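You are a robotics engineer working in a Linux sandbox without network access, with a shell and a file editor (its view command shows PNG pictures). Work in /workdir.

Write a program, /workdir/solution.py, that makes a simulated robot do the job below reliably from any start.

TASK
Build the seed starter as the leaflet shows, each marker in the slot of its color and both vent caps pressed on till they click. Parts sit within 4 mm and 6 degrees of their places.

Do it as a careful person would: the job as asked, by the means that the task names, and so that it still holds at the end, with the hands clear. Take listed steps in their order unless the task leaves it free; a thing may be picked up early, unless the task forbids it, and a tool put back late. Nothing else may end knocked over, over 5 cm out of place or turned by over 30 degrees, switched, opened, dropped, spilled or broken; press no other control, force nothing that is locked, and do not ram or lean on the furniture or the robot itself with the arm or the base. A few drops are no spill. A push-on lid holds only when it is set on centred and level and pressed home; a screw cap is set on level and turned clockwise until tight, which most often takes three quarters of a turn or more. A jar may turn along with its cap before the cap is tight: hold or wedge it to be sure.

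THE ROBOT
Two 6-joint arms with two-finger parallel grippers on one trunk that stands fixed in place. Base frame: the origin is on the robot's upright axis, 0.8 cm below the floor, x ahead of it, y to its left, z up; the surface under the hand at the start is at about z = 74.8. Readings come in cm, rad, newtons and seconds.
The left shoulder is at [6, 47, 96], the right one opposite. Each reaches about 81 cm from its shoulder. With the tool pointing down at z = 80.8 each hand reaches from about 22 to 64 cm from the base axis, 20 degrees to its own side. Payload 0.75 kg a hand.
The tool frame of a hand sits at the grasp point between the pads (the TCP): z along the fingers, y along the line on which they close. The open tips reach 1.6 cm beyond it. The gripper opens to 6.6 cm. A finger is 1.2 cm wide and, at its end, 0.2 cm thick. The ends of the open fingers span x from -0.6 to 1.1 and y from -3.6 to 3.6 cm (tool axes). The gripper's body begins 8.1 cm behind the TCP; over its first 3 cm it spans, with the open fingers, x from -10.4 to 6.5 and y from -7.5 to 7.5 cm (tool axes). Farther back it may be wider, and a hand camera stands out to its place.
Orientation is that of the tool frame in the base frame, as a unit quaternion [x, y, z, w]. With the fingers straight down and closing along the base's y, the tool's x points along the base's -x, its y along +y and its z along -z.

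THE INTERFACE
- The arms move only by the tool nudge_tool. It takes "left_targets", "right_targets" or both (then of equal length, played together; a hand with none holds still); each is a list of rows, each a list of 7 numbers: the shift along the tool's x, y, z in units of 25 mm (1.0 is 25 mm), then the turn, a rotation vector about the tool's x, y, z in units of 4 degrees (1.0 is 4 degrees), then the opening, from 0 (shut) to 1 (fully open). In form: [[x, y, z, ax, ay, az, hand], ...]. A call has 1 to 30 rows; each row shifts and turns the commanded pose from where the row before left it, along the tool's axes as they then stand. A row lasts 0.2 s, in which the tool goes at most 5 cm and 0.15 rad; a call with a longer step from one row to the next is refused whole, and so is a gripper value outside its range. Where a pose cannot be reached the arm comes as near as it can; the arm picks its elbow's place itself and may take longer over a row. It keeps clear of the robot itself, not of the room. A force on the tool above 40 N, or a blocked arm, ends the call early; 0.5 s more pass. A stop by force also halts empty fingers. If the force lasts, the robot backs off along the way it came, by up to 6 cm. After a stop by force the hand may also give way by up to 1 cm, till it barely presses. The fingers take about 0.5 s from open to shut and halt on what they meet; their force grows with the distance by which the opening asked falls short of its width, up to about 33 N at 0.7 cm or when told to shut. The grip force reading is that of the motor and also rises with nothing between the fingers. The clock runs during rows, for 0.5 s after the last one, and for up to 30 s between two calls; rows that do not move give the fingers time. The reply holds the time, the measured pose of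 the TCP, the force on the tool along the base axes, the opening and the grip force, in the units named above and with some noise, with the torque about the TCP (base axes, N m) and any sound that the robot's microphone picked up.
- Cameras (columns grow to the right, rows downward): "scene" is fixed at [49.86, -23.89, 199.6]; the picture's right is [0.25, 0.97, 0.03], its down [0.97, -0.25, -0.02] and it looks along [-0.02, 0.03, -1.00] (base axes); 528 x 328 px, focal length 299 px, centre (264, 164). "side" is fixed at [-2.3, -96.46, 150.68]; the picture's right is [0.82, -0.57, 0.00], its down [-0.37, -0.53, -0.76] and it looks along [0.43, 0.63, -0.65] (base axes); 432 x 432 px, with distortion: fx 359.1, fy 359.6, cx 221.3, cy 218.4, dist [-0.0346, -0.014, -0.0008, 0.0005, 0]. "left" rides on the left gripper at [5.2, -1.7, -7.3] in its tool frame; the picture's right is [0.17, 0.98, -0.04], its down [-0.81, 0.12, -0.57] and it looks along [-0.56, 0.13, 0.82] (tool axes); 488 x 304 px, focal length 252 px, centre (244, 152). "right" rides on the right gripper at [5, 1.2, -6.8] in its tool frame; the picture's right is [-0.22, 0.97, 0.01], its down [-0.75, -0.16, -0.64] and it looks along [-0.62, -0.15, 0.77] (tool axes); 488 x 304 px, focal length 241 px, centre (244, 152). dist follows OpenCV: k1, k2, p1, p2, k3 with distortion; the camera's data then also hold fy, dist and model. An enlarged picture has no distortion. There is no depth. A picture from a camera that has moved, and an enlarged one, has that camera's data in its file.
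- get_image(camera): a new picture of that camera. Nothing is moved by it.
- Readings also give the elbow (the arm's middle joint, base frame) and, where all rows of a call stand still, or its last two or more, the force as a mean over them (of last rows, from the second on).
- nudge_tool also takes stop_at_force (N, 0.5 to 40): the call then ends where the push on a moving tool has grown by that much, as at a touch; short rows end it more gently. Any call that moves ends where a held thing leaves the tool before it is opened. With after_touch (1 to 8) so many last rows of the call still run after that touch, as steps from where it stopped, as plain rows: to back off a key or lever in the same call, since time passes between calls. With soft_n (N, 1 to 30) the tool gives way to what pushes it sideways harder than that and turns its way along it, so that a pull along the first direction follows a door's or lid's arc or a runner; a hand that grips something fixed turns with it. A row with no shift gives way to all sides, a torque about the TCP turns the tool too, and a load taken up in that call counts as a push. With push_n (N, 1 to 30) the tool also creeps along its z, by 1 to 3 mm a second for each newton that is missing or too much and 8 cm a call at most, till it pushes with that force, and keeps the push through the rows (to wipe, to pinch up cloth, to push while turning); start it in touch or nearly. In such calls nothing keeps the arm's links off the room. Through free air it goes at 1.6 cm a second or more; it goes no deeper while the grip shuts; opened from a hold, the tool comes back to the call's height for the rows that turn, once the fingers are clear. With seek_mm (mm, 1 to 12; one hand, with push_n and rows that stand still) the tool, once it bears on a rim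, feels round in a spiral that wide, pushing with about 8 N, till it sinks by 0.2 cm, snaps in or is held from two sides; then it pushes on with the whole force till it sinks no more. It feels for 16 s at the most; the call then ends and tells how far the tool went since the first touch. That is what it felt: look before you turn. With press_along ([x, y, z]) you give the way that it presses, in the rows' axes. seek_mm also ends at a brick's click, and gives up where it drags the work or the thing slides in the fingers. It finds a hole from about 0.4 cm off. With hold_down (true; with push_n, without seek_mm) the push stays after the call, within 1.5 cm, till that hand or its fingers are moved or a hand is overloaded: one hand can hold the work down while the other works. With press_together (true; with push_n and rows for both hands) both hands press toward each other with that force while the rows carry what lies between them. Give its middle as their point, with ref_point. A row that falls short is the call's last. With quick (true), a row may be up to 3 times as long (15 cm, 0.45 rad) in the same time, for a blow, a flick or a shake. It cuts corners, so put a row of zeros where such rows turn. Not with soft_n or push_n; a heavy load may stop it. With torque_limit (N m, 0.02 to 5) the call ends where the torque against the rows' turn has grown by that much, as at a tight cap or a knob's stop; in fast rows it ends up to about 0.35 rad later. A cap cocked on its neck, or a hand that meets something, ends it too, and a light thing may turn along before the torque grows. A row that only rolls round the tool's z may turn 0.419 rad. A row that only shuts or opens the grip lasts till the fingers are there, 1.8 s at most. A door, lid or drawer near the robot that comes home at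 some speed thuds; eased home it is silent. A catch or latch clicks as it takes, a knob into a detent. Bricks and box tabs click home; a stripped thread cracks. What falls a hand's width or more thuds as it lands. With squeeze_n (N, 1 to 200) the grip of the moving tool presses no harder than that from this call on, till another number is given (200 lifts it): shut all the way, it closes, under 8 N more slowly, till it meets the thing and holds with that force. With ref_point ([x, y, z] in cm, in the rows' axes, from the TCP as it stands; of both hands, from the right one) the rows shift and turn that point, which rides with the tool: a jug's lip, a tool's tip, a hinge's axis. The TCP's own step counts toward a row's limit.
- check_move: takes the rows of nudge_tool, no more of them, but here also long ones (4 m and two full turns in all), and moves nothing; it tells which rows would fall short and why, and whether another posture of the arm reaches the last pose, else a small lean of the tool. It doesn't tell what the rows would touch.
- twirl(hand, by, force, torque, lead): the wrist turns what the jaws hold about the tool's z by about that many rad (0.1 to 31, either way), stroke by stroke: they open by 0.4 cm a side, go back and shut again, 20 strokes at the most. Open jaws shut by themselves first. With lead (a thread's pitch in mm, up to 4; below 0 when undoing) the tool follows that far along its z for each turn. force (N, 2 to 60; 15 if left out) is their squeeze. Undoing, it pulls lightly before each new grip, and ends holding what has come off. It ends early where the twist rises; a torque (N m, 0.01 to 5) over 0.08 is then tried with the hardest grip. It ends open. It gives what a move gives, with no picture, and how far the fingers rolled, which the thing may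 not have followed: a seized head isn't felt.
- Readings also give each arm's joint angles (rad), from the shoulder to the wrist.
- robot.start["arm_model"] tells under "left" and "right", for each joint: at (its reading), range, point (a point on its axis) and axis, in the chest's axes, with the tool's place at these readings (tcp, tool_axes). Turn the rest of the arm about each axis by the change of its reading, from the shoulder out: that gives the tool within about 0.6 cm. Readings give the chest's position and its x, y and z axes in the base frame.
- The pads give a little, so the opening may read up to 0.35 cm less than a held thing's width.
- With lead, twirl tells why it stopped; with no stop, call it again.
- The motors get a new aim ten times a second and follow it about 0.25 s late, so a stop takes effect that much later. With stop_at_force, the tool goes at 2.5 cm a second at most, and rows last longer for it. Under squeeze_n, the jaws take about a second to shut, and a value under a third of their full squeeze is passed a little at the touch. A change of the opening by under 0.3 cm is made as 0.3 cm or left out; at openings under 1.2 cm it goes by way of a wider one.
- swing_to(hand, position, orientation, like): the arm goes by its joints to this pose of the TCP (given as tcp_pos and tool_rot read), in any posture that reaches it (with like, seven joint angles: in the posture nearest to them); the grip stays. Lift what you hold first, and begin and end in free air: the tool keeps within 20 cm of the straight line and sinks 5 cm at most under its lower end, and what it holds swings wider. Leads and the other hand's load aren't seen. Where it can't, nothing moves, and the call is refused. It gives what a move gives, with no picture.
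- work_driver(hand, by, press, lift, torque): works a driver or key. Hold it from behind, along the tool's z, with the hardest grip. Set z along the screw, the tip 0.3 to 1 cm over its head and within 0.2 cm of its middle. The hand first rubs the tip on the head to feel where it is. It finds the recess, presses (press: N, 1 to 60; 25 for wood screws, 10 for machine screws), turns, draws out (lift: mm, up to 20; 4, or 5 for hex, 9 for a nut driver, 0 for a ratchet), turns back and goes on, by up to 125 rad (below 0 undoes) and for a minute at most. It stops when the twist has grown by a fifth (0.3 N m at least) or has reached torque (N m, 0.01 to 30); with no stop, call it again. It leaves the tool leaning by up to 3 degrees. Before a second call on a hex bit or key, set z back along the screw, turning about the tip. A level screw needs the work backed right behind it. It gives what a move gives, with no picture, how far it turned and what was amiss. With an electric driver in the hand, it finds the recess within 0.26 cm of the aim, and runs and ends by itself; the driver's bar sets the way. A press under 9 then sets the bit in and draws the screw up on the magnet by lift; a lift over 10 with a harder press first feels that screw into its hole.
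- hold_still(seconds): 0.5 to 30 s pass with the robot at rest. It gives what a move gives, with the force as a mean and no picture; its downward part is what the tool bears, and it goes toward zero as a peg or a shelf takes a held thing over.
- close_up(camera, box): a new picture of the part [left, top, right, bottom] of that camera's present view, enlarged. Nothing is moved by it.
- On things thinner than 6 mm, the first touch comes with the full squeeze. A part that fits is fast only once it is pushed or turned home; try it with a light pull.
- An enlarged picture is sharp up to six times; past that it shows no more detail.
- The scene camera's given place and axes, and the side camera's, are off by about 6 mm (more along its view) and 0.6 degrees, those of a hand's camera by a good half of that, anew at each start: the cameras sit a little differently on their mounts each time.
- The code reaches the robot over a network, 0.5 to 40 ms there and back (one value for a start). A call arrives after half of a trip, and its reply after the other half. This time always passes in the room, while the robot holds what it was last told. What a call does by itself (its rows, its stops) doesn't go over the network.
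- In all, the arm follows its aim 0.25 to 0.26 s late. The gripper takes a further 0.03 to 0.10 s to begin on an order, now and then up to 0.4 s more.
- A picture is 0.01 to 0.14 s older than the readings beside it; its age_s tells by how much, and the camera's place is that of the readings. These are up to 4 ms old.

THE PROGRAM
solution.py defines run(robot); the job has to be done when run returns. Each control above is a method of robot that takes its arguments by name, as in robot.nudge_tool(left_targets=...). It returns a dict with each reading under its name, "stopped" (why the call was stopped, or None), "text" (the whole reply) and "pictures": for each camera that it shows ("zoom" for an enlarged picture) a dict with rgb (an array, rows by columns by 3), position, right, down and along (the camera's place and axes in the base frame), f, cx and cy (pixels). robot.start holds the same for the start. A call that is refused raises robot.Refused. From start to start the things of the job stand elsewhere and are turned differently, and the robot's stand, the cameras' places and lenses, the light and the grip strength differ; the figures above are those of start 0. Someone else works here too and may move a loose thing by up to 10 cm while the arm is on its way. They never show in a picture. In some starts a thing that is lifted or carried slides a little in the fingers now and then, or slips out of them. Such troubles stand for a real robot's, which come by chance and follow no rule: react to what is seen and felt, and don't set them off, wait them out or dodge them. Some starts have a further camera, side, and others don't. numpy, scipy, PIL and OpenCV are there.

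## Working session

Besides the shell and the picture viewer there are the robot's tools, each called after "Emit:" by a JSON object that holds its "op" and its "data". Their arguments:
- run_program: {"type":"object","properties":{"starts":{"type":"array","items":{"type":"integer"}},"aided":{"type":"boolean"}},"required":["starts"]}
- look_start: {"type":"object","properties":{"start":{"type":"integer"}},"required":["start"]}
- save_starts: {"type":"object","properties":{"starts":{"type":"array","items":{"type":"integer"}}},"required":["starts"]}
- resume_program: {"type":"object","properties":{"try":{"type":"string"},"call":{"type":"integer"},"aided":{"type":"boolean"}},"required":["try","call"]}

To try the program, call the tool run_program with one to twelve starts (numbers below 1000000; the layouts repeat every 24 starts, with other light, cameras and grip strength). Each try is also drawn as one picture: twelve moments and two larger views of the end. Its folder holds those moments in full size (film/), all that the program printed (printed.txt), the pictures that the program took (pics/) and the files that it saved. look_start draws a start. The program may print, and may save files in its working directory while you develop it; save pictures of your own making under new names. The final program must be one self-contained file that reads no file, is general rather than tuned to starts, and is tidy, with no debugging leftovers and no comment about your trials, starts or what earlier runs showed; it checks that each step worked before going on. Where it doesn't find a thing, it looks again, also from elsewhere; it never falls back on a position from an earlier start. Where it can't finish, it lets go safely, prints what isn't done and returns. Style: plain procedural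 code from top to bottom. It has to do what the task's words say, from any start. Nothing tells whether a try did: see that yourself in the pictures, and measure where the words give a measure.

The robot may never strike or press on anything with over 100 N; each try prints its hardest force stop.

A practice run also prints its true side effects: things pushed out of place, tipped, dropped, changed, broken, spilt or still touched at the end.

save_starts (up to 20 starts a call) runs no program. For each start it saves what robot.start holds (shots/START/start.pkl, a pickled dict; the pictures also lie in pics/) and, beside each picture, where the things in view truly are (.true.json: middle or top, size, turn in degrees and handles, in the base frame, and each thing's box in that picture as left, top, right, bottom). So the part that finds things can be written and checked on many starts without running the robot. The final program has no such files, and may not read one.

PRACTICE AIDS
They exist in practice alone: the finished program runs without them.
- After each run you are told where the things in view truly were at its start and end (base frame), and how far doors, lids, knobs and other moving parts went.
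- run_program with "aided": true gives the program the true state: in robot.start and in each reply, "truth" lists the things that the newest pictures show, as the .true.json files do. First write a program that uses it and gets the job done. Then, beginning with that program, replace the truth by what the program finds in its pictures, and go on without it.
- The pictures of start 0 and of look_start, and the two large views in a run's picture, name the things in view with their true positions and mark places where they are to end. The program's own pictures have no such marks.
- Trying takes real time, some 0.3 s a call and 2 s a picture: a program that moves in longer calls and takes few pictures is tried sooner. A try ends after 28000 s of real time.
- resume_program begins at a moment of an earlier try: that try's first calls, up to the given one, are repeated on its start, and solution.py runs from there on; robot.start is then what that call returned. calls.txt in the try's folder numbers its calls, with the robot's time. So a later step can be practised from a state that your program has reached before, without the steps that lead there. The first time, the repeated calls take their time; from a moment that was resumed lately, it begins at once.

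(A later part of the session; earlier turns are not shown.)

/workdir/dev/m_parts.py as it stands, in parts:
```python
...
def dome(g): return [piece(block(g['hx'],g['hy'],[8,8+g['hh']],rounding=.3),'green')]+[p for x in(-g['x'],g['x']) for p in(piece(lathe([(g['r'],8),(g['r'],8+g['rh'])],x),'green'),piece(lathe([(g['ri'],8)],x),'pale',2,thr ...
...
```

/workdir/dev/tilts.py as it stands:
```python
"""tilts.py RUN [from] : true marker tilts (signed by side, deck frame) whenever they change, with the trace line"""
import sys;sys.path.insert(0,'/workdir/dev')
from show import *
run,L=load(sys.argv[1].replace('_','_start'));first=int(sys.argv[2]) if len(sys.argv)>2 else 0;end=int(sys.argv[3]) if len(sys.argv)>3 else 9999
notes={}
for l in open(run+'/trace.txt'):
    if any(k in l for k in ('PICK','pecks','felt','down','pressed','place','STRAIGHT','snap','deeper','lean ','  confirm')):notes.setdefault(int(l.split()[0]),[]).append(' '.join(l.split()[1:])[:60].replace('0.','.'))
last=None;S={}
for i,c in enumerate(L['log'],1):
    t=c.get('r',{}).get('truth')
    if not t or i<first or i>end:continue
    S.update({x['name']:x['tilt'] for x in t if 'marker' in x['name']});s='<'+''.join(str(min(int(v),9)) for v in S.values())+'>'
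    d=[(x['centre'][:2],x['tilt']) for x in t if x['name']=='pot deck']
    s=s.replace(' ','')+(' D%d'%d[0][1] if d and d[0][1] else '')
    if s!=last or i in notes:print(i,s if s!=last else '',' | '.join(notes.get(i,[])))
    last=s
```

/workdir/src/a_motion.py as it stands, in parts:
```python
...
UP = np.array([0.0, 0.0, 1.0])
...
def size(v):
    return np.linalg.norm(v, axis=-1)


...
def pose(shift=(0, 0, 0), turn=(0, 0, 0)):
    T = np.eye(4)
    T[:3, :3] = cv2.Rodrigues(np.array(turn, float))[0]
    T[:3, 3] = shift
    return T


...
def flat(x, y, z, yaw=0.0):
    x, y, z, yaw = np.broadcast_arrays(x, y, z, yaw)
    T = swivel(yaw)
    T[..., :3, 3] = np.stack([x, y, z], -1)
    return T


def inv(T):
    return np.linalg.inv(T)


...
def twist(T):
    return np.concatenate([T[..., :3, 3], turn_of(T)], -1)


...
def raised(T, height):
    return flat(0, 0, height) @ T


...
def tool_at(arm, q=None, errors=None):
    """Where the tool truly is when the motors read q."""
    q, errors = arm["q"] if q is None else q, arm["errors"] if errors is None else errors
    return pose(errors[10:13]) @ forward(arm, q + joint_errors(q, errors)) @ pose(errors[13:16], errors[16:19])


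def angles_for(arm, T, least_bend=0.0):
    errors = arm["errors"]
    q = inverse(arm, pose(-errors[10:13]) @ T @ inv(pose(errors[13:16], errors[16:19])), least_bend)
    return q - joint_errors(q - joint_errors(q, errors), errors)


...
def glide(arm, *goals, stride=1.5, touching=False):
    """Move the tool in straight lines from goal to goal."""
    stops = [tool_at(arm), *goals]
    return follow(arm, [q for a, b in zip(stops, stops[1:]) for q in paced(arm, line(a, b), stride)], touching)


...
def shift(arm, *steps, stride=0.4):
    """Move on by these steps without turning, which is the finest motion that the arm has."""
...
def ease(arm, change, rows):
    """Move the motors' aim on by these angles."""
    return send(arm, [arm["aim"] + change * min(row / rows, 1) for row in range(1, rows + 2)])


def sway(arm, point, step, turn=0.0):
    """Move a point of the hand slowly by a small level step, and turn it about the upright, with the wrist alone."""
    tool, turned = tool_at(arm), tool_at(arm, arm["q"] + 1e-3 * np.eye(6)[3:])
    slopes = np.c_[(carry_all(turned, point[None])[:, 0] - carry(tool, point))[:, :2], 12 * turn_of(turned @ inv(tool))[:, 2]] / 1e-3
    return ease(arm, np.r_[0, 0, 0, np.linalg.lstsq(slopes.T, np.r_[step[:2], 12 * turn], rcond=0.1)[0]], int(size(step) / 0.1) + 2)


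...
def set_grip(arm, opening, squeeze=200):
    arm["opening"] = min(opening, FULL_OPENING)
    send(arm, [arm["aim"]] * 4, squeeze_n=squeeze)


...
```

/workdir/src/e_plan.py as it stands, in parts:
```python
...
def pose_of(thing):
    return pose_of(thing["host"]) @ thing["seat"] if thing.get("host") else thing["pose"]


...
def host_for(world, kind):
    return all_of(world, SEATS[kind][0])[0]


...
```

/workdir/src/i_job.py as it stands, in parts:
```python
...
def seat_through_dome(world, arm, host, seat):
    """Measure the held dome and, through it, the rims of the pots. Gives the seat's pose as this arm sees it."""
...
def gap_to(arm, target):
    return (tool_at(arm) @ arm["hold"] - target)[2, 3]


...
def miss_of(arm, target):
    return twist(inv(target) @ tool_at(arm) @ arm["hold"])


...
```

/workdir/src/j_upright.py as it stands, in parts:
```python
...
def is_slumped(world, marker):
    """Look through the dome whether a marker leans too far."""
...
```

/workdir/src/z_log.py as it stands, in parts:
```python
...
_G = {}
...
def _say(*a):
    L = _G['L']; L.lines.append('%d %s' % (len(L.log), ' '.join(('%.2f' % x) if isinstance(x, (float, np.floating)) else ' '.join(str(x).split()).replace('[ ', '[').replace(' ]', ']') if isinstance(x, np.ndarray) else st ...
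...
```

Emit:
{"op": "resume_program", "data": {"try": "052_start118", "call": 786, "aided": true}}

```text
start 118: the program ran to its end; ended at 1761 s after 504 calls; force stops 0; side effects: none; picture: runs/059_start118/film.png
truly, at the start (base frame, cm): water reservoir middle [46.6, -7.1, 76.4], turned 179.0 degrees; deck leg middle [34.3, 7.9, 77.5], turned -126.0 degrees; deck leg middle [43.0, -43.7, 77.5], turned 71.0 degrees; deck leg middle [32.0, -22.1, 77.5], turned 167.0 degrees; deck leg middle [46.8, -28.6, 77.5], turned -133.0 degrees; pot deck middle [55.2, 25.3, 76.2], turned -91.0 degrees; sown pot middle [45.2, 8.2, 77.9], turned -80.0 degrees; tomato marker middle [38.4, -32.6, 78.4], turned -94.0 degrees; sown pot middle [32.9, 23.0, 77.9], turned 136.0 degrees; squash marker middle [39.2, -20.2, 78.4], turned -94.0 degrees; sown pot middle [30.9, 30.6, 77.9], turned 75.0 degrees; basil marker middle [37.5, -40.9, 78.4], turned -94.0 degrees; sown pot middle [47.4, 47.2, 77.9], turned -43.0 degrees; carrot marker middle [38.9, -24.4, 78.4], turned -94.0 degrees; sown pot middle [41.4, 25.9, 77.9], turned -91.0 degrees; radish marker middle [37.8, -36.7, 78.4], turned -94.0 degrees
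truly, at the end (base frame, cm): water reservoir middle [42.6, -6.2, 76.4], turned -169.0 degrees; deck leg middle [52.5, -0.7, 77.8], turned -127.0 degrees; deck leg middle [32.8, -11.6, 77.8], turned 75.0 degrees; deck leg middle [31.5, -4.7, 77.8], turned 164.0 degrees; deck leg middle [53.8, -7.7, 77.8], turned -144.0 degrees; pot deck middle [42.7, -6.1, 80.5], turned -169.0 degrees; sown pot middle [49.8, -8.3, 78.4], turned -70.0 degrees; tomato marker middle [50.6, -12.1, 82.5], turned -169.0 degrees; sown pot middle [35.4, -3.9, 78.3], turned 131.0 degrees; squash marker middle [44.0, -13.3, 82.5], turned -169.0 degrees; sown pot middle [43.3, -9.7, 78.3], turned -70.0 degrees; basil marker middle [37.4, -14.5, 82.5], turned -169.0 degrees; sown pot middle [36.7, -10.9, 78.3], turned -140.0 degrees; carrot marker middle [48.0, 1.9, 82.5], turned -169.0 degrees; sown pot middle [42.0, -2.6, 78.3], turned -124.0 degrees; radish marker middle [41.4, 0.7, 82.5], turned -169.0 degrees
The seed starter is built.
```

```bash
cd /workdir && sed -i "s/'deeper','lean '/'deeper','lean ','  confirm'/" dev/tilts.py && python3 - <<'E'
s=open('/workdir/dev/tilts.py').read()
s=s.replace("    s=' '.join('%s%d'%(x['name'][0],x['tilt']) for x in t if 'marker' in x['name'])","    S.update({x['name']:x['tilt'] for x in t if 'marker' in x['name']});s='<'+''.join(str(min(int(v),9)) for v in S.values())+'>'").replace("last=None","last=None;S={}")
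open('/workdir/dev/tilts.py','w').write(s)
E
./tl 059_118; tail -3 runs/059_start118/trace.txt | cut -c1-200
```

```text
1 <66666>;2 
PICK dome r;16 set_down ok | 
 lime r;19 <666666> -5.60;23 -5.50;24 <664666>;25 <663666> face .02;28 2.40;29 
 yellow r;32 <6636660> 5.70;37 5.40;38 <6136660> face .11;39 <6036660>;41 -.80;42 
 red r;45 -5.70;51 -5.60;52 <3036660>;53 <2036660> face .06;56 2.00;57 
 blue r;60 5.30;64 5.20;65 <2036620>;66 face -.03;69 -2.60;70 
 pink r;73 -5.80;77 -5.90;78 <2036420>;79 <2036220> face .07;82 1.80;83 
 orange l;87 -5.70;91 -5.50;92 <2031220> face .08;95 .90;96 
 lime r;100 2.30 | 
 yellow r;103 -.60 | 
 red r;106 1.90 | 
 blue r;109 -2.60 | 
 pink r;112 1.80 | 
 orange l;116 1.00;131 
PICK dome r;151 bite [.07 .14 -.44];152 stage [.31 .44 5.88 .06 -.1 -.01];154 stage [-.1 .12 3.97 -.03 .05 .06];155 stage [-.17 .12 3.54 -.01 .03 .06];156 stage [.05 .03 2.76 .04 -.03 .04];158 stage [.01 -.06 1.7 .04 -.01 .09];159 stage [-.13 -.34 1.29 -.03 .05 -.08];161 <2030220> stage [.04 -.29 .91 -.07 .03 -.06];162 <3031220>;163 <2035220>;164 <3036220>;165 <3066260>;169 trim 8 [.04 -. .74 -.01 .06 -.02];170 last [.06 -.01 .75 -.03 .03 .03];171 <6066600> dropped;175 confirm .89 [.19 -.16 -.2] .01 | place ok | 
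 lime r;178 
 lime r;181 
 lime r;184 
 yellow r;187 
 yellow l | 
 yellow r;190 
 red r;193 
 red r;196 
 red r;199 
 blue r;202 
 blue r;205 
 blue r;208 
 pink l;212 
 pink l | 
 pink r;216 
 orange l;220 
 orange r;224 
 orange r;227 
PICK dome r;233 <6366600>;234 <6666600>;241 set_down ok | 
 lime r;244 5.50;248 5.30;249 <6646600>;250 <6616600> face -.04;251 <6626600>;253 -1.80;254 
 yellow r;257 5.80;261 5.30;262 <6326600>;263 <6126600> face .06;264 <6326600>;266 2.80;270 2.80;271 <6226600>;272 <6126600> face .03;275 -1.60;276 
 red r;279 5.90;283 5.40;284 <1126600>;286 face .02;287 <2126600>;289 -2.00;290 
 blue r;293 -.10 | 
 pink r;296 5.30;300 5.20;301 <2126300>;302 <2126100> face .11;303 <2126000>;305 -.40;306 
 orange l;310 5.50;315 4.80;316 <2121000>;317 <2120000>;318 face .16;319 <2125000>;321 4.70;326 4.20;328 <2124000> face -.06;329 <2126000>;331 -5.90;335 -5.60;336 <2121000>;337 face .13;340 .90;341 
 lime r;345 -1.80 | 
 yellow r;348 -1.70 | 
 red r;351 -1.90 | 
 blue r;354 -.10 | 
 pink r;357 -.80 | 
 orange l;361 1.00;376 
PICK dome r;396 bite [.16 .15 -.37];397 stage [.33 .24 5.89 .03 -.11 -.02];399 stage [-.03 .06 4.45 -.03 .01 .01];400 stage [-.17 .07 3.44 -. .01 .03];401 stage [.02 .22 2.66 .01 -.01 .05];403 stage [-.14 -.06 1.29 -.02 .07 .08];404 stage [-.09 .03 1.31 .03 .03 -.04];406 stage [.25 -.03 1.09 -. -.1 -.02];409 <2221000> trim 3 [.06 . .79 .03 -.05 .];410 last [.08 . .8 . -.04 .01];411 <2621000> dropped;415 confirm .88 [.3 -.14 .18] .04;417 confirm .95 [.34 -.14 .26] .05;419 confirm .85 [.23 -.11 .13] .03 | place FAILED;434 
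PICK dome r;436 
PICK FAILED w;451 
PICK dome r;453 
PICK FAILED w;468 
PICK dome r;475 <2226610>;476 <2226600>;480 <6226600>;487 bite [.21 .25 -.29];488 <6634660>;489 <6645660>;490 <6666600>;491 <7677600>;492 <7777710> D1;493 <7777700>;494 <5555580> D1 bite [.31 .21 -.26];495 <6666670> down;497 felt;500 <6666660>;502 confirm .97 [.31 .05 .14] .02 | place ok;
502    confirm 0.97 [0.31 0.05 0.14] 0.02
502  place ok
504 END real 1080 cpu 69
```

```bash
cd /workdir && ./ed <<'E'
ed('e','''    grips = []
    for (point''','''    holds = holds[1:2] if kind == "dome" and world["capped"] else holds
    grips = []
    for (point''')
ed('i','''    done = glide(arm, pose(2.6 * (T[:3, 2]''','''    if plan.get("wiggle"):
        host = host_for(world, "dome"); seat = plan["thing"]["seat"]; arm["offset"] = T @ inv(pose_of(host) @ seat); t0 = tool_at(arm)
        for x, y in ((0, 0), (1, 1), (-1, -1), (1, -1), (-1, 1), (0, 0)):
            if x: glide(arm, T @ flat(0.8 * x, 0.8 * y, 0.15) @ inv(T) @ t0, touching=True)
            _say('   lean wig', x, y, miss_of(arm, seat_through_dome(world, arm, host, seat)) * [1, 1, 1, 8.5, 12, 12])
        glide(arm, raised(t0, 0.3), touching=True)
    done = glide(arm, pose(2.6 * (T[:3, 2]''',
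('''    for height in (5.5, 4.5, 3.5, 2.5, 1.7, 1.2, 0.95):''','''def lookout'''),'''    for height in (5.5, 4.5, 3.5, 2.5, 1.8, 1.3):
        ease(arm, angles_for(arm, raised(target, height) @ inv(arm["hold"])) - arm["q"], 4)
        if height in (4.5, 1.3):
            target = seat_through_dome(world, arm, host, seat)
    _say('   lean stage', (miss_of(arm, target) * [1, 1, 1, 8.5, 12, 12]), arm["width"])
    set_grip(arm, 0.0, 3)
    target = seat_through_dome(world, arm, host, seat)
    _say('   lean weak', (miss_of(arm, target) * [1, 1, 1, 8.5, 12, 12]), arm["width"], _G['L'].log[-2]['r'][arm['side'] + '_finger_force'])
    for step in range(7):
        for attempt in range(8):
            miss = miss_of(arm, target)
            if size(miss[[0, 1, 5]] * [1, 1, 10]) < 0.09 + 0.005 * attempt or miss[2] < 0.7:
                break
            sway(arm, arm["hold"][:3, 3], -0.7 * target[:3, :2] @ miss[:2], -0.7 * miss[5])
        before = arm["hold"]
        shift(arm, -0.22 * UP, stride=0.1)
        target = seat_through_dome(world, arm, host, seat)
        _say('   lean step', attempt, (miss_of(arm, target) * [1, 1, 1, 8.5, 12, 12]), 8.5 * twist(inv(before) @ arm["hold"])[3])
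        if gap_to(arm, target) < 0.15:
            break
    set_grip(arm, arm["gauge"] + 1.2)
    _say('   lean dropped')
    return True


''')
ed('j','''        dome["host"] = None
''','''        dome["host"] = None; plan["wiggle"] = cycle == 0
''','''        if cycle == 0:
            [is_slumped(world, marker) for marker in markers]
''','')
E
./mke; sed -i 's/cut -c1-80/cut -c1-90/' tl;  sed -i 's/\[:60\]/[:70]/' dev/tilts.py; sed -i "s/if 'marker' in x\['name'\]})/if x['name'].endswith('marker')})/" dev/tilts.py
cat > tl2 <<'E'
#!/bin/bash
/workdir/tl "$@" | awk '/^ [a-z]+ [lr]/{n+=gsub(/face/,"face");m++;if(match($0,/<[0-9]+>[^<]*$/))s=substr($0,RSTART,8);next}{if(m)print "visits",m,"pushes",n,s;m=n=0;print}END{if(m)print "visits",m,"pushes",n,s}'
E
chmod +x tl2
```

```text
(no output)
```

Emit:
{"op": "resume_program", "data": {"try": "052_start118", "call": 786, "aided": true}}

```text
start 118: the program ran to its end; ended at 1576 s after 367 calls; force stops 0; side effects: none; picture: runs/060_start118/film.png
truly, at the start (base frame, cm): water reservoir middle [46.6, -7.1, 76.4], turned 179.0 degrees; deck leg middle [34.3, 7.9, 77.5], turned -126.0 degrees; deck leg middle [43.0, -43.7, 77.5], turned 71.0 degrees; deck leg middle [32.0, -22.1, 77.5], turned 167.0 degrees; deck leg middle [46.8, -28.6, 77.5], turned -133.0 degrees; pot deck middle [55.2, 25.3, 76.2], turned -91.0 degrees; sown pot middle [45.2, 8.2, 77.9], turned -80.0 degrees; tomato marker middle [38.4, -32.6, 78.4], turned -94.0 degrees; sown pot middle [32.9, 23.0, 77.9], turned 136.0 degrees; squash marker middle [39.2, -20.2, 78.4], turned -94.0 degrees; sown pot middle [30.9, 30.6, 77.9], turned 75.0 degrees; basil marker middle [37.5, -40.9, 78.4], turned -94.0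 degrees; sown pot middle [47.4, 47.2, 77.9], turned -43.0 degrees; carrot marker middle [38.9, -24.4, 78.4], turned -94.0 degrees; sown pot middle [41.4, 25.9, 77.9], turned -91.0 degrees; radish marker middle [37.8, -36.7, 78.4], turned -94.0 degrees
truly, at the end (base frame, cm): water reservoir middle [42.6, -6.2, 76.4], turned -169.0 degrees; deck leg middle [52.4, -0.7, 77.8], turned -126.0 degrees; deck leg middle [32.8, -11.7, 77.8], turned 74.0 degrees; deck leg middle [31.5, -4.7, 77.8], turned 164.0 degrees; deck leg middle [53.8, -7.7, 77.8], turned -143.0 degrees; pot deck middle [42.5, -6.1, 80.5], turned -169.0 degrees; sown pot middle [49.6, -8.3, 78.3], turned -70.0 degrees; tomato marker middle [50.4, -11.9, 82.5], turned -171.0 degrees; sown pot middle [35.4, -3.9, 78.3], turned 128.0 degrees; squash marker middle [43.9, -13.1, 82.5], turned -169.0 degrees; sown pot middle [43.3, -9.7, 78.3], turned -70.0 degrees; basil marker middle [37.2, -14.2, 82.5], turned -170.0 degrees; sown pot middle [36.7, -10.9, 78.3], turned -142.0 degrees; carrot marker middle [47.8, 1.9, 82.5], turned -169.0 degrees; sown pot middle [42.0, -2.7, 78.3], turned -124.0 degrees; radish marker middle [41.3, 0.8, 82.5], turned -169.0 degrees
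The seed starter is built.
```

```bash
cd /workdir && ./tl2 060_118; tail -2 runs/060_start118/trace.txt | cut -c1-200
```

```text
1 <66666>;2 
PICK dome r;9 wig 0 0 [.03 .05 .04 .01 . .01];10 <67666> D1;11 wig 1 1 [.24 .21 .25 -.08 .14 -.04];12 <76777> D1;13 wig -1 -1 [-.23 -.25 .48 .09 -.17 -.];14 <66666>;15 wig 1 -1 [.24 -.22 .09 .03 .02 .06];16 <67666>;17 wig -1 1 [-.23 .22 .26 -.05 -.1 -.07];18 wig 0 0 [-.25 .23 .26 -.04 -.08 -.06];19 <66666>;27 set_down ok | 
visits 12 pushes 9 <002110>
PICK dome r;198 bite [.01 .01 -.48];206 stage [. .18 1.57 .06 -.12 .05] 4.28;208 weak [.03 .19 1.49 .05 -.12 .04] 4.33 3.30;214 step 4 [.03 -.06 1.29 -.01 -.1 .04] -.00;216 step 0 [.1 . 1.17 . -.11 .03] .01;221 step 3 [.01 -.08 .8 -. -.1 -.02] .01;223 step 0 [-.02 -.09 .76 -.01 -.09 -.02] -.01;226 <002160>;227 step 2 [.01 .16 .51 .06 -.12 -.04] -.00;229 step 0 [.05 .2 .52 .07 -.14 -.03] -.00;231 step 0 [.05 .19 .28 .06 -.12 -.03] -.02;232 dropped;236 confirm .89 [.01 .17 .09] .00 | place ok | 
PICK dome r;243 <002260>;252 set_down ok | 
visits 12 pushes 1 <002200>
PICK dome r;337 bite [.09 .09 -.54];345 stage [-.09 .05 1.24 -.01 -.01 .02] 4.28;347 weak [-.04 .08 1.23 -.01 -.03 .03] 4.33 2.80;350 step 1 [.01 .05 1.12 . -.03 .02] .01;352 step 0 [-.05 -.04 .75 -.01 -.01 .03] -.01;354 step 0 [-.06 -.03 .62 -.02 -. .01] .00;356 step 0 [-. -. .47 -.01 -.01 .02] .00;358 step 0 [.01 . .16 .03 -.04 .] .04;360 step 0 [.07 .05 .11 .06 -.05 .] .01;361 <002600> dropped;365 confirm .84 [.07 -.05 .09] .00 | place ok;
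365  place ok
367 END real 784 cpu 36
```

```bash
cd /workdir && wc -l src/*.py && cat src/j_upright.py && cat src/y_run.py
```

```text
   301 src/a_motion.py
   150 src/b_shapes.py
   213 src/c_vision.py
   260 src/d_survey.py
   379 src/e_plan.py
    53 src/f_travel.py
   241 src/g_look.py
   120 src/h_calib.py
   591 src/i_job.py
    89 src/j_upright.py
    16 src/y_run.py
   111 src/z_log.py
  2524 total
# ---------------------------------------------------------------- setting the markers upright

# A marker has play in its slot. Jolted, as by the click of a cap, it slumps by about 0.11 rad; set up gently, it stays at under half of that.
UPRIGHT, SLUMPED = 0.047, 0.075
FINGERTIP = np.array([0.3, 0.0, 1.6])


def visit(world, marker, inward, rise):
    """Bring a hand over a marker that is in its slot. Gives the arm and the tool's pose at that marker, or None."""
    grips, aside = grips_for(world, marker), -inward * np.sign(marker["seat"][1, 3])
    place = pose_of(marker["host"]) @ flat(0, aside, rise) @ marker["seat"]
    costs = cost_table(world, height_maps(world, marker), grips, [place], 4, 3)[0]
    plan = best_transfer(world, marker, grips, costs, costs, place)
    plan["arm"]["opening"] = 3.2
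    _say('STRAIGHT', _name(marker), plan["arm"]["side"][0])
    return plan if np.isfinite(plan["cost"]) and travel(world, plan["arm"], raised(place, 2.5) @ plan["grip"]) else None


def slot_and_lean(world, arm, marker):
    """Measure a marker in its slot. Gives the seat's pose as this arm sees it, or None, and how far the marker leans."""
    wide, near = look(world, arm, carry(pose_of(marker), 3.5 * UP))
    T, shape = spot_host(world, wide, marker["host"], marker["seat"]), showing(world, marker)
    if T is None:
        return None, 0
    T = T @ marker["seat"]
    found = max((locate([near], shape, T @ swivel(turn, 0), (0.1, 0.08, 0.05, 0.03, 0.02, 0.04)) for turn in np.arange(-0.12, 0.13, 0.04)), key=merit)
    hide(near, shape, found["pose"])
    slot = locate([near], mouth_shape(world, marker), T, (0.1, 0.1, 0.04, 0.001, 0.001, 0.003))
    T = slot["pose"] if slot["share"] > 0.5 else T
    lean = carry(inv(T) @ found["pose"], MARKER_HEIGHT * UP)[1] / MARKER_HEIGHT
    _say('   lean ', np.degrees(lean).round(1))
    return T, lean


def straighten(world, marker):
    """Push a slumped marker slowly with one finger until it is just past upright. Tells whether it had to be touched."""
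    plan = visit(world, marker, 0, 0.9)
    if not plan:
        return False
    arm = plan["arm"]
    for attempt in range(8):
        target, lean = slot_and_lean(world, arm, marker)
        if abs(lean) < UPRIGHT:
            break
        settle(arm, raised(target, 0.9) @ plan["grip"], 0.3)
        for stop in (0.9, 0.3, 0.09, 0.09):
            left = np.sign(lean) * carry(inv(target) @ tool_at(arm), FINGERTIP)[1] + arm["width"] / 2 - stop
            if left > 0.05:
                sway(arm, FINGERTIP, -np.sign(lean) * left * target[:3, 1])
            seen = slot_and_lean(world, arm, marker)[0] if stop > 0.5 else None
            target = target if seen is None else seen
        _say('   lean face', np.sign(lean) * carry(inv(target) @ tool_at(arm), FINGERTIP)[1] + arm["width"] / 2)
        sway(arm, FINGERTIP, np.sign(lean) * 0.8 * target[:3, 1])
    if attempt:
        glide(arm, raised(tool_at(arm), 2.5))
    return attempt > 0


def is_slumped(world, marker):
    """Look through the dome whether a marker leans too far."""
    for inward in (0, 4, 7):
        plan = visit(world, marker, inward, 5.5)
        if plan:
            pictures = look(world, plan["arm"], carry(pose_of(marker), 3 * UP))
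            _G['L'].notes.append(dict(pics=[dict(id=p['id'], place=p['place'], screens=list(p['screens'])) for p in pictures], marker=_pickle.loads(_pickle.dumps(marker)), inward=inward))
    return True


def set_markers_upright(world):
    """While markers of the finished build have slumped, take the dome off, set them up and put it back gently."""
    for cycle in range(2):
        markers = sorted(all_of(world, "marker"), key=lambda marker: pose_of(marker)[1, 3])
        if due(world):
            return
        world.update(capped=True, things=[thing for thing in world["things"] if thing["kind"] != "cap"])
        dome = all_of(world, "dome")[0]
        dome["pose"] = pose_of(dome)
        plan = plan_relay(world, dome, dome["pose"])
        if not plan:
            return
        dome["host"] = None; plan["wiggle"] = cycle == 0
        if carry_out(world, plan):
            for _ in range(3):
                if not any([straighten(world, marker) for marker in markers]):
                    break
            dome["gently"] = True
        build(world)


def run(robot):
    world = {"robot": robot, "arms": [make_arm(robot, side) for side in ("left", "right")],
             "scene": make_picture(robot.start["pictures"]["scene"]), "errors": np.zeros(2 * len(ARM_DOUBT) + len(SCENE_DOUBT)),
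             "table": TABLE_GUESS, "room": np.full(MAP_CELLS, TABLE_GUESS + 15, np.float32), "corners": np.zeros((0, 3)),
             "scale": 1.0, "things": [], "racked": list(COLOURS), "vacant": [], "dropped": set(), "paints": {}, "capped": False}
    try:
        if get_bearings(world):
            build(world)
            set_markers_upright(world)
    except robot.Refused as refusal:
        print("A call was refused:", refusal)
    for arm in world["arms"]:
        put_back(world, arm)
        park(world, arm)
    missing = [f"{len(open_seats(world, kind))} x {kind}" for kind in SEATS if open_seats(world, kind)]
    print("Not built in: " + ", ".join(missing) if missing else "The seed starter is built.")
```

```bash
cd /workdir && cat mk mke tl tl2 s t ed; ls; ls dev
```

```text
#!/bin/bash
# mk [RUN_START CALL]...: with arguments, the program resumes from the world noted at that call; UNTIL=kind stops there
cd /workdir; cat src/[a-y]_*.py src/z_log.py > solution.py
if [ -n "$1" ]; then python3 - "$@" >> solution.py <<'P'
import sys,pickle,zlib,base64
sys.path.insert(0,'/workdir/dev')
from paints import *
R={}
for r,call in zip(sys.argv[1::2],sys.argv[2::2]):
    run,L=load(r.replace('_','_start'));call=int(call)
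    w=pickle.loads([w for n,w in L['worlds'] if n==call][-1])
    sc=dict(L['start']['pictures']['scene']);sc['rgb']=sc['rgb']*0
    j,v=list(views(run,L))[1];v=v();w1=wat(L,j+12);learn_paints(w1,v)
    w['paints']={k:np.uint8(x*20+.5) for k,x in w1['paints'].items()}
    R[[c['r']['clock'] for c in L['log'][:call] if 'clock' in c.get('r',{})][-1]]=(pickle.dumps(w),sc,L['start']['arm_model'])
print('_RES=%r'%base64.b64encode(zlib.compress(pickle.dumps(R))))
print('''_R=_pickle.loads(__import__('zlib').decompress(__import__('base64').b64decode(_RES)));_run2=run
def run(robot):
    _G['w'],sc,am=_R[min(_R,key=lambda t:abs(t-robot.start['clock']))];_G['start']=dict(pictures=dict(scene=sc),arm_model=am)
    if 'left_tcp_pos' not in robot.start:_G['start']=dict(robot.hold_still(seconds=.5),**_G['start'])
    _run2(robot)
def get_bearings(world):
    w=_pickle.loads(_G['w']);world['scene']['place']=w.pop('eye');_G['world']=world
    for a,b in zip(world['arms'],w.pop('arms')):a.update(b);take_readings(a,a['robot'].start);a['view']=dict(make_picture(a['robot'].get_image(camera=a['side'])['pictures'][a['side']]),place=a['mount'])
    world.update(w);world['paints']={k:np.float32(x/20) for k,x in w['paints'].items()};map_room(world,None);world['top']=widened(paint(np.zeros(MAP_CELLS,np.uint8),world['corners'],1),.6);return True''')
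P
fi
[ -n "$UNTIL" ] && cat >> solution.py <<P
@_wrap('fill_seats')
def _(f, world, kind):
    if kind == '$UNTIL': raise world['robot'].Refused('enough')
    f(world, kind)
P
[ -n "$DROPS" ] && echo "_DROPS.update($DROPS)" >> solution.py
python3 -m pyflakes solution.py 2>/dev/null | grep -v "redefinition\|_" | head; python3 -c "import ast;ast.parse(open('/workdir/solution.py').read())"
./mk 052_118 786 052_112 797 052_119 774 052_120 809 052_121 715 052_122 725
#!/bin/bash
python3 /workdir/dev/tilts.py "$@" | sed -E 's/fit#[^|]*\|//; s/pecks [0-9]+ (bite [^]]*\]).*/\1/; s/(pressed|down|felt) ([^]]*\]).*/\1/; s/PICK (\w+ \w).*/PICK \1/; s/TEXT heard://' | awk 'NF>1' | cut -c1-90 | tr '\n' ';' | sed 's/lean //g; s/  */ /g; s/ ;/;/g; s/STRAIGHT/\n/g; s/PICK/\nPICK/g'; echo
#!/bin/bash
/workdir/tl "$@" | awk '/^ [a-z]+ [lr]/{n+=gsub(/face/,"face");m++;if(match($0,/<[0-9]+>[^<]*$/))s=substr($0,RSTART,8);next}{if(m)print "visits",m,"pushes",n,s;m=n=0;print}END{if(m)print "visits",m,"pushes",n,s}'
#!/usr/bin/env python3
"""s RUN : one paragraph per start"""
import sys,glob,re
for d in sorted(glob.glob('/workdir/runs/%s*'%sys.argv[1].replace('_','_start')) if '_' not in sys.argv[1] else ['/workdir/runs/'+sys.argv[1].replace('_','_start')],key=lambda d:int(d.split('start')[1])):
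    if not __import__('os').path.exists(d+'/trace.txt'):continue
    o=[d.split('start')[1]+':']
    for l in open(d+'/trace.txt'):
        w=l.split()
        if len(w)<2:continue
        if w[1]=='PICK' and w[2]!='FAILED':o.append(' '+w[2][:3]+w[3][0].upper()+('>' if w[-1]=='None' else ''));at=w[0]
        elif w[1]=='pecks':o.append('.')
        elif w[1]=='felt':o.append('f')
        elif w[1]=='pressed':o.append('p')
        elif w[1]=='SURVEY':o.append(' |'+('' if w[2]=='22' else w[2]))
        elif w[1]=='DROP':o.append('[DROP@%s]'%w[0])
        elif w[1]=='NOT':o.append('[nohome@%s]'%w[0])
        elif w[1]=='seated' and w[2]=='False':o.append('[unseated@%s]'%w[0])
        elif 'FAILED' in l:o.append('[%s!@%s]'%(w[1],w[0]))
        elif 'SLID' in l:o.append('s')
        elif w[1]=='TEXT':
            if 'heard' in l:o.append('(%s)'%re.findall(r'heard: ([^|\n]*)',l)[0].strip())
            if 'left the tool' in l:o.append('[SLIP@%s]'%w[0])
            elif 'limit' in l:o.append('[%sN@%s]'%(re.findall(r'at (\d+) N',l)[0],w[0]))
            elif 'reach' in l:o.append('[reach@%s]'%w[0])
            elif not re.search('heard|sank|the (left|right) :',l):o.append('[%s@%s]'%(' '.join(w[2:12]),w[0]))
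        elif w[1]=='END':o.append(' '+w[3]+'s')
        elif 'Error' in l or 'REFUSED' in l:o.append(l[:150])
    print(''.join(o),open(d+'/printed.txt').read()[:100].strip())
#!/bin/bash
# t RUN_START from-pattern [lines] [exclude]
sed -n "/${2:-CAL}/,\$p" /workdir/runs/${1/_/_start}/trace.txt | grep -v "${4:-sight}" | cut -c1-${W:-150} | head -n ${3:-60} | sed -E 's/(-?)0\.([0-9])/\1.\2/g; s/-?0\. /0 /g; s/-?0\.\]/0]/g; s/ +/ /g; s/inspect_load/load/; s/seat_from_//; s/; the commanded pose is now the measured one/ SYNC/; s/\.\]/]/g; s/([0-9])\. /\1 /g'
#!/usr/bin/env python3
import sys;sys.path.insert(0,'/workdir/dev')
from ed import ed
exec(sys.stdin.read())
bak
dev
ed
mk
mke
mont.py
old
pics
runs
s
shots
solution.py
src
start0
t
tl
tl2
M.pkl
V.pkl
an1.py
an10.py
an11.py
an12.py
an2.py
an3.py
an4.py
an5.py
an6.py
an7.py
an8.py
an9.py
base0.py
bites.py
c2.py
c3.py
c4.py
cal_005_start0.pkl
cal_005_start3.pkl
cal_005_start7.pkl
conf.py
cs.py
cw.py
d1.py
d2.py
dd.py
desync.py
desync2.py
dims.py
domeoff.py
e1.py
ed.py
ends.py
errs.pkl
exp2.py
exp3.py
exp4.py
exp5.py
exp6.py
exp7.py
exp8.py
exp_cal.py
far.py
fit0.py
h1.py
j1.py
j10.py
j2.py
j3.py
j4.py
j5.py
j6.py
j7.py
j8.py
j9.py
jt.py
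jt2.py
k1.py
k2.py
kin0.py
leaf.py
m2.py
m3.py
m_finger.py
m_parts.py
mos.py
mp.py
mspot.py
mtest.py
mtest2.py
mtest3.py
opens.py
ov.py
p1.py
p2.py
p3.py
p4.py
paints.py
paints2.py
paints3.py
pp
rack.py
replan.py
resurvey.py
s1.py
s2.py
s3.py
s4.py
seq.py
show.py
slidstat.py
slips.py
sv24.pkl
sv25.pkl
sv26.pkl
sv27.pkl
sv28.pkl
sv29.pkl
sv30.pkl
sv31.pkl
sv32.pkl
sv33.pkl
sv34.pkl
sv35.pkl
sv36.pkl
sv37.pkl
sv38.pkl
sv39.pkl
sv40.pkl
sv41.pkl
sv42.pkl
sv43.pkl
sv44.pkl
sv45.pkl
sv46.pkl
sv47.pkl
sw.py
tilts.py
tr.py
tv24.pkl
tv25.pkl
tv26.pkl
tv27.pkl
tv28.pkl
tv29.pkl
tv30.pkl
tv31.pkl
tv32.pkl
tv33.pkl
tv34.pkl
tv35.pkl
tv36.pkl
tv37.pkl
tv38.pkl
tv39.pkl
tv40.pkl
tv41.pkl
tv42.pkl
tv43.pkl
tv44.pkl
tv45.pkl
tv46.pkl
tv47.pkl
vis0.py
wch.py
```

```bash
cd /workdir && cat src/a_motion.py
```

```text
"""Builds the seed starter: legs, deck, pots, markers, dome and vent caps go onto the reservoir in that order.

Lengths are in cm, angles in rad; a pose is a 4 x 4 matrix in the base frame unless said otherwise.
"""
import itertools
import re

import cv2
import numpy as np
from scipy.ndimage import gaussian_filter
from scipy.optimize import least_squares, linear_sum_assignment
from scipy.spatial.transform import Rotation

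# ---------------------------------------------------------------- poses

UP = np.array([0.0, 0.0, 1.0])


def unit(v):
    v = np.asarray(v, float)
    return v / (np.linalg.norm(v, axis=-1, keepdims=True) + 1e-12)


def size(v):
    return np.linalg.norm(v, axis=-1)


def wrap(angle, period=2 * np.pi):
    return (angle + period / 2) % period - period / 2


def pose(shift=(0, 0, 0), turn=(0, 0, 0)):
    T = np.eye(4)
    T[:3, :3] = cv2.Rodrigues(np.array(turn, float))[0]
    T[:3, 3] = shift
    return T


def swivel(angle, axis=2):
    """Poses turned about one axis, as many as there are angles."""
    T = np.tile(np.eye(4), np.shape(angle) + (1, 1))
    i, j = (axis + 1) % 3, (axis + 2) % 3
    T[..., i, i] = T[..., j, j] = np.cos(angle)
    T[..., j, i], T[..., i, j] = np.sin(angle), -np.sin(angle)
    return T


def flat(x, y, z, yaw=0.0):
    x, y, z, yaw = np.broadcast_arrays(x, y, z, yaw)
    T = swivel(yaw)
    T[..., :3, 3] = np.stack([x, y, z], -1)
    return T


def inv(T):
    return np.linalg.inv(T)


def carry(T, points):
    return np.asarray(points, float) @ T[:3, :3].T + T[:3, 3]


def carry_all(poses, points):
    return points @ np.swapaxes(poses[..., :3, :3], -1, -2) + poses[..., None, :3, 3]


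def turn_of(T):
    return Rotation.from_matrix(T[..., :3, :3]).as_rotvec()


def twist(T):
    return np.concatenate([T[..., :3, 3], turn_of(T)], -1)


def yaw_of(T):
    return np.arctan2(T[1, 0] - T[0, 1], T[0, 0] + T[1, 1])


def tilt_of(T):
    return np.arccos(np.clip(T[..., 2, 2], -1, 1))


def apart(a, b):
    """How far two poses differ, in cm at the edge of a large part."""
    return size(twist(inv(a) @ b) * [1, 1, 1, 12, 12, 12])


def raised(T, height):
    return flat(0, 0, height) @ T


def hand_pose(point, yaw, lean=0.0):
    """Tool pose with level jaws; the fingers point down and, by lean, toward the heading yaw."""
    return flat(*point, yaw) @ swivel(np.pi - lean, 1)


# ---------------------------------------------------------------- arms

# Angles of an arm: heading, slope of the upper arm, bend of the elbow, roll, pitch and spin of the hand.
LOWEST = np.array([-2.6, -1.2, 0.3, -2.3, 0.17, -2.85])
HIGHEST = np.array([2.6, 1.412, 2.7, 2.3, 2.1, 2.85])
# How far an arm may be from its readings: joint offsets, sag, shift of the shoulder, shift and turn of the tool.
ARM_DOUBT = np.array([0.03] * 5 + [0.1] + [0.02] * 4 + [0.3] * 3 + [0.15] * 3 + [0.01] * 3)
FULL_OPENING = 6.6


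def make_arm(robot, side):
    model = robot.start["arm_model"][side]
    shoulder, elbow, wrist = np.array(model["point"])[[1, 3, 5]]
    arm = {"robot": robot, "side": side, "shoulder": shoulder + robot.start["chest position"],
           "links": size([elbow - shoulder, wrist - elbow, model["tcp"] - wrist]),
           "errors": np.zeros(len(ARM_DOUBT)), "play": np.array([5, 14, 8, 2, 2, 5]) / 1000,
           "opening": FULL_OPENING, "load": None, "hold": None, "gauge": 0.0, "parked": False, "direction": 0,
           "sounds": [], "failures": []}
    take_readings(arm, robot.start)
    arm["aim"] = arm["q"]
    return arm


def forward(arm, q):
    upper, fore, hand = (pose(length * UP) for length in arm["links"])
    q = np.moveaxis(q, -1, 0)
    return (pose(arm["shoulder"]) @ swivel(q[0]) @ swivel(q[1], 1) @ upper @ swivel(q[2], 1) @ fore
            @ swivel(q[3]) @ swivel(q[4], 1) @ hand @ swivel(q[5]))


def inverse(arm, T, least_bend=0.0):
    """Angles for tool poses, elbow up. Out of reach, the arm points toward the pose with the least bend."""
    upper, fore, hand = arm["links"]
    x, y, z = np.moveaxis(T[..., :3, 3] - hand * T[..., :3, 2] - arm["shoulder"], -1, 0)
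    heading = np.arctan2(y, x)
    bend = np.arccos(np.clip((x * x + y * y + z * z - upper ** 2 - fore ** 2) / (2 * upper * fore), -1, np.cos(least_bend)))
    slope = np.arctan2(np.hypot(x, y), z) - np.arctan2(fore * np.sin(bend), upper + fore * np.cos(bend))
    M = swivel(-slope - bend, 1) @ swivel(-heading) @ T
    return np.stack([heading, slope, bend, np.arctan2(M[..., 1, 2], M[..., 0, 2]), tilt_of(M),
                     np.arctan2(M[..., 2, 1], -M[..., 2, 0])], -1)


def burden(q):
    """The pull of gravity on each joint, 1 at its worst."""
    _, slope, bend, roll, pitch, _ = np.moveaxis(q, -1, 0)
    out, rise = np.sin(slope + bend), np.cos(slope + bend)
    return np.stack([0 * out, 0.6 * np.sin(slope) + 0.4 * out, out, -out * np.sin(roll) * np.sin(pitch),
                     out * np.cos(roll) * np.cos(pitch) + rise * np.sin(pitch), 0 * out], -1)


def joint_errors(q, errors):
    return errors[:6] + burden(q) * np.r_[0, errors[6:10], 0]


def tool_at(arm, q=None, errors=None):
    """Where the tool truly is when the motors read q."""
    q, errors = arm["q"] if q is None else q, arm["errors"] if errors is None else errors
    return pose(errors[10:13]) @ forward(arm, q + joint_errors(q, errors)) @ pose(errors[13:16], errors[16:19])


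def angles_for(arm, T, least_bend=0.0):
    errors = arm["errors"]
    q = inverse(arm, pose(-errors[10:13]) @ T @ inv(pose(errors[13:16], errors[16:19])), least_bend)
    return q - joint_errors(q - joint_errors(q, errors), errors)


def lead(arm, q, direction):
    """How far the motors' aim has to run ahead of joints that are to move in the given directions."""
    load = burden(q)
    return load * [0, -0.026, -0.006, 0, 0, 0] + direction * arm["play"] * np.where(np.arange(6) == 1, load / 0.85, 1)


def take_readings(arm, reply):
    side = arm["side"]
    arm["q"] = inverse(arm, pose(reply[side + "_tcp_pos"], Rotation.from_quat(reply[side + "_tool_rot"]).as_rotvec()))
    arm["width"], arm["joints"] = reply[side + "_width"], reply[side + "_joint angles"]
    arm["force"] = np.array(reply.get(side + "_mean force", reply[side + "_force"]))


def anchor(arm):
    """Give the motors their aim outright, where it is no longer known from the steps so far."""
    T = forward(arm, arm["aim"])
    try:
        take_readings(arm, arm["robot"].swing_to(hand=arm["side"], position=T[:3, 3].tolist(),
                                                 orientation=Rotation.from_matrix(T[:3, :3]).as_quat().tolist(), like=arm["joints"]))
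    except arm["robot"].Refused:
        arm["aim"] = inverse(arm, raised(T, -1))


def send(arm, aims, **options):
    """Lead the motors' aim through these angles, one row each. Tells whether all rows ran."""
    rows, last = [], forward(arm, arm["aim"])
    for T in forward(arm, np.array(aims)):
        step = twist(inv(last) @ T)
        for left in range(int(max(size(step[:3]) / 4.9, size(step[3:]) / 0.145)) + 1, 0, -1):
            step = twist(inv(last) @ T) / left
            rows.append([*(step[:3] / 2.5).tolist(), *(np.degrees(step[3:]) / 4).tolist(), float(arm["opening"] / FULL_OPENING)])
            last = last @ pose(step[:3], step[3:])
    arm["parked"] = False
    for first in range(0, len(rows), 30):
        reply = arm["robot"].nudge_tool(**{arm["side"] + "_targets": rows[first:first + 30]}, **options)
        take_readings(arm, reply)
        arm["sounds"] += re.findall(r"\b(?:snap|click|pop)\b", "".join(re.findall("heard.*", reply["text"])))
        if reply["stopped"] or "out of reach" in reply["text"] or "push_n" in options:
            arm["aim"], arm["direction"] = arm["q"] + lead(arm, arm["q"], 0), 0
            if "now the measured one" not in reply["text"]:
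                anchor(arm)
            return False
    arm["aim"] = aims[-1]
    return True


def follow(arm, path, touching=False, start=None):
    """Take the joints through a path of angles, allowing for their friction. A miss in free air corrects later aims."""
    at, aims = arm["q"] if start is None else start, []
    for q in path:
        moving = abs(q - at) > 0.0015
        arm["direction"], at = np.where(moving, np.sign(q - at), arm["direction"]), np.where(moving, q, at)
        aims.append(q + lead(arm, q, arm["direction"]))
    done = send(arm, aims + aims[-1:])
    if done and not touching:
        miss = arm["q"] - path[-1]
        arm["aim"] = arm["aim"] + 0.6 * miss / max(1, abs(miss).max() / 0.025)
    return done


def line(start, goal, count=12):
    shares = np.linspace(0, 1, count)[:, None]
    poses = np.tile(start, (count, 1, 1))
    poses[:, :3, :3] = start[:3, :3] @ Rotation.from_rotvec(shares * turn_of(inv(start) @ goal)).as_matrix()
    poses[:, :3, 3] += shares * (goal[:3, 3] - start[:3, 3])
    return poses


def paced(arm, poses, stride):
    """Angles, row by row, that pass through the poses at up to stride cm a row with a gentle start and end."""
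    angles = np.clip(angles_for(arm, poses, LOWEST[2]), LOWEST - 0.1, HIGHEST + 0.03)
    steps = twist(inv(poses[:-1]) @ poses[1:])
    run = np.r_[0, np.cumsum(np.maximum(size(steps[:, :3]), 30 * np.maximum(size(steps[:, 3:]), 0.6 * abs(np.diff(angles, axis=0)).max(1))))]
    speeds = [1.0]
    while sum(speeds) * stride / 3 < run[-1]:
        count = len(speeds) + 1
        speeds = [min(k + 1, count - k, 3) for k in range(count)]
    at = np.cumsum(speeds) / sum(speeds) * run[-1]
    return list(np.column_stack([np.interp(at, run, column) for column in angles.T]))


def glide(arm, *goals, stride=1.5, touching=False):
    """Move the tool in straight lines from goal to goal."""
    stops = [tool_at(arm), *goals]
    return follow(arm, [q for a, b in zip(stops, stops[1:]) for q in paced(arm, line(a, b), stride)], touching)


def settle(arm, goal, tolerance=0.2):
    for _ in range(3):
        miss = twist(inv(goal) @ tool_at(arm))
        if (size(miss[:3]) < tolerance and size(miss[3:]) < tolerance / 8) or arm["force"][2] > 18:
            break
        glide(arm, goal)


def shift(arm, *steps, stride=0.4):
    """Move on by these steps without turning, which is the finest motion that the arm has."""
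    tool, aims = tool_at(arm), []
    start = pose(-forward(arm, angles_for(arm, tool))[:3, 3]) @ forward(arm, arm["aim"])
    for step in steps:
        count = int(size(step) / stride) + 1
        for _ in range(count):
            tool = pose(step / count) @ tool
            aims.append(inverse(arm, pose(forward(arm, angles_for(arm, tool))[:3, 3]) @ start))
        aims.append(aims[-1])
    return send(arm, aims)


def ease(arm, change, rows):
    """Move the motors' aim on by these angles."""
    return send(arm, [arm["aim"] + change * min(row / rows, 1) for row in range(1, rows + 2)])


def sway(arm, point, step, turn=0.0):
    """Move a point of the hand slowly by a small level step, and turn it about the upright, with the wrist alone."""
    tool, turned = tool_at(arm), tool_at(arm, arm["q"] + 1e-3 * np.eye(6)[3:])
    slopes = np.c_[(carry_all(turned, point[None])[:, 0] - carry(tool, point))[:, :2], 12 * turn_of(turned @ inv(tool))[:, 2]] / 1e-3
    return ease(arm, np.r_[0, 0, 0, np.linalg.lstsq(slopes.T, np.r_[step[:2], 12 * turn], rcond=0.1)[0]], int(size(step) / 0.1) + 2)


def jaw_width(arm):
    return arm["gauge"] if arm["load"] else arm["width"]


def set_grip(arm, opening, squeeze=200):
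    arm["opening"] = min(opening, FULL_OPENING)
    send(arm, [arm["aim"]] * 4, squeeze_n=squeeze)


def measure_play(arm):
    """Rock all joints to and fro to learn how much motion their friction swallows."""
    middle, lags = arm["aim"], []
    for direction in (1, -1, 1):
        send(arm, [middle + direction * 0.01 * k for k in (1, 2, 3, 4, 4)])
        lags.append(arm["aim"] - arm["q"])
    expected = lead(arm, middle, 1) - lead(arm, middle, -1)
    arm["play"][:3] *= np.clip(((lags[0] + lags[2]) / 2 - lags[1]) / expected, 0.5, 1.8)[:3]
```

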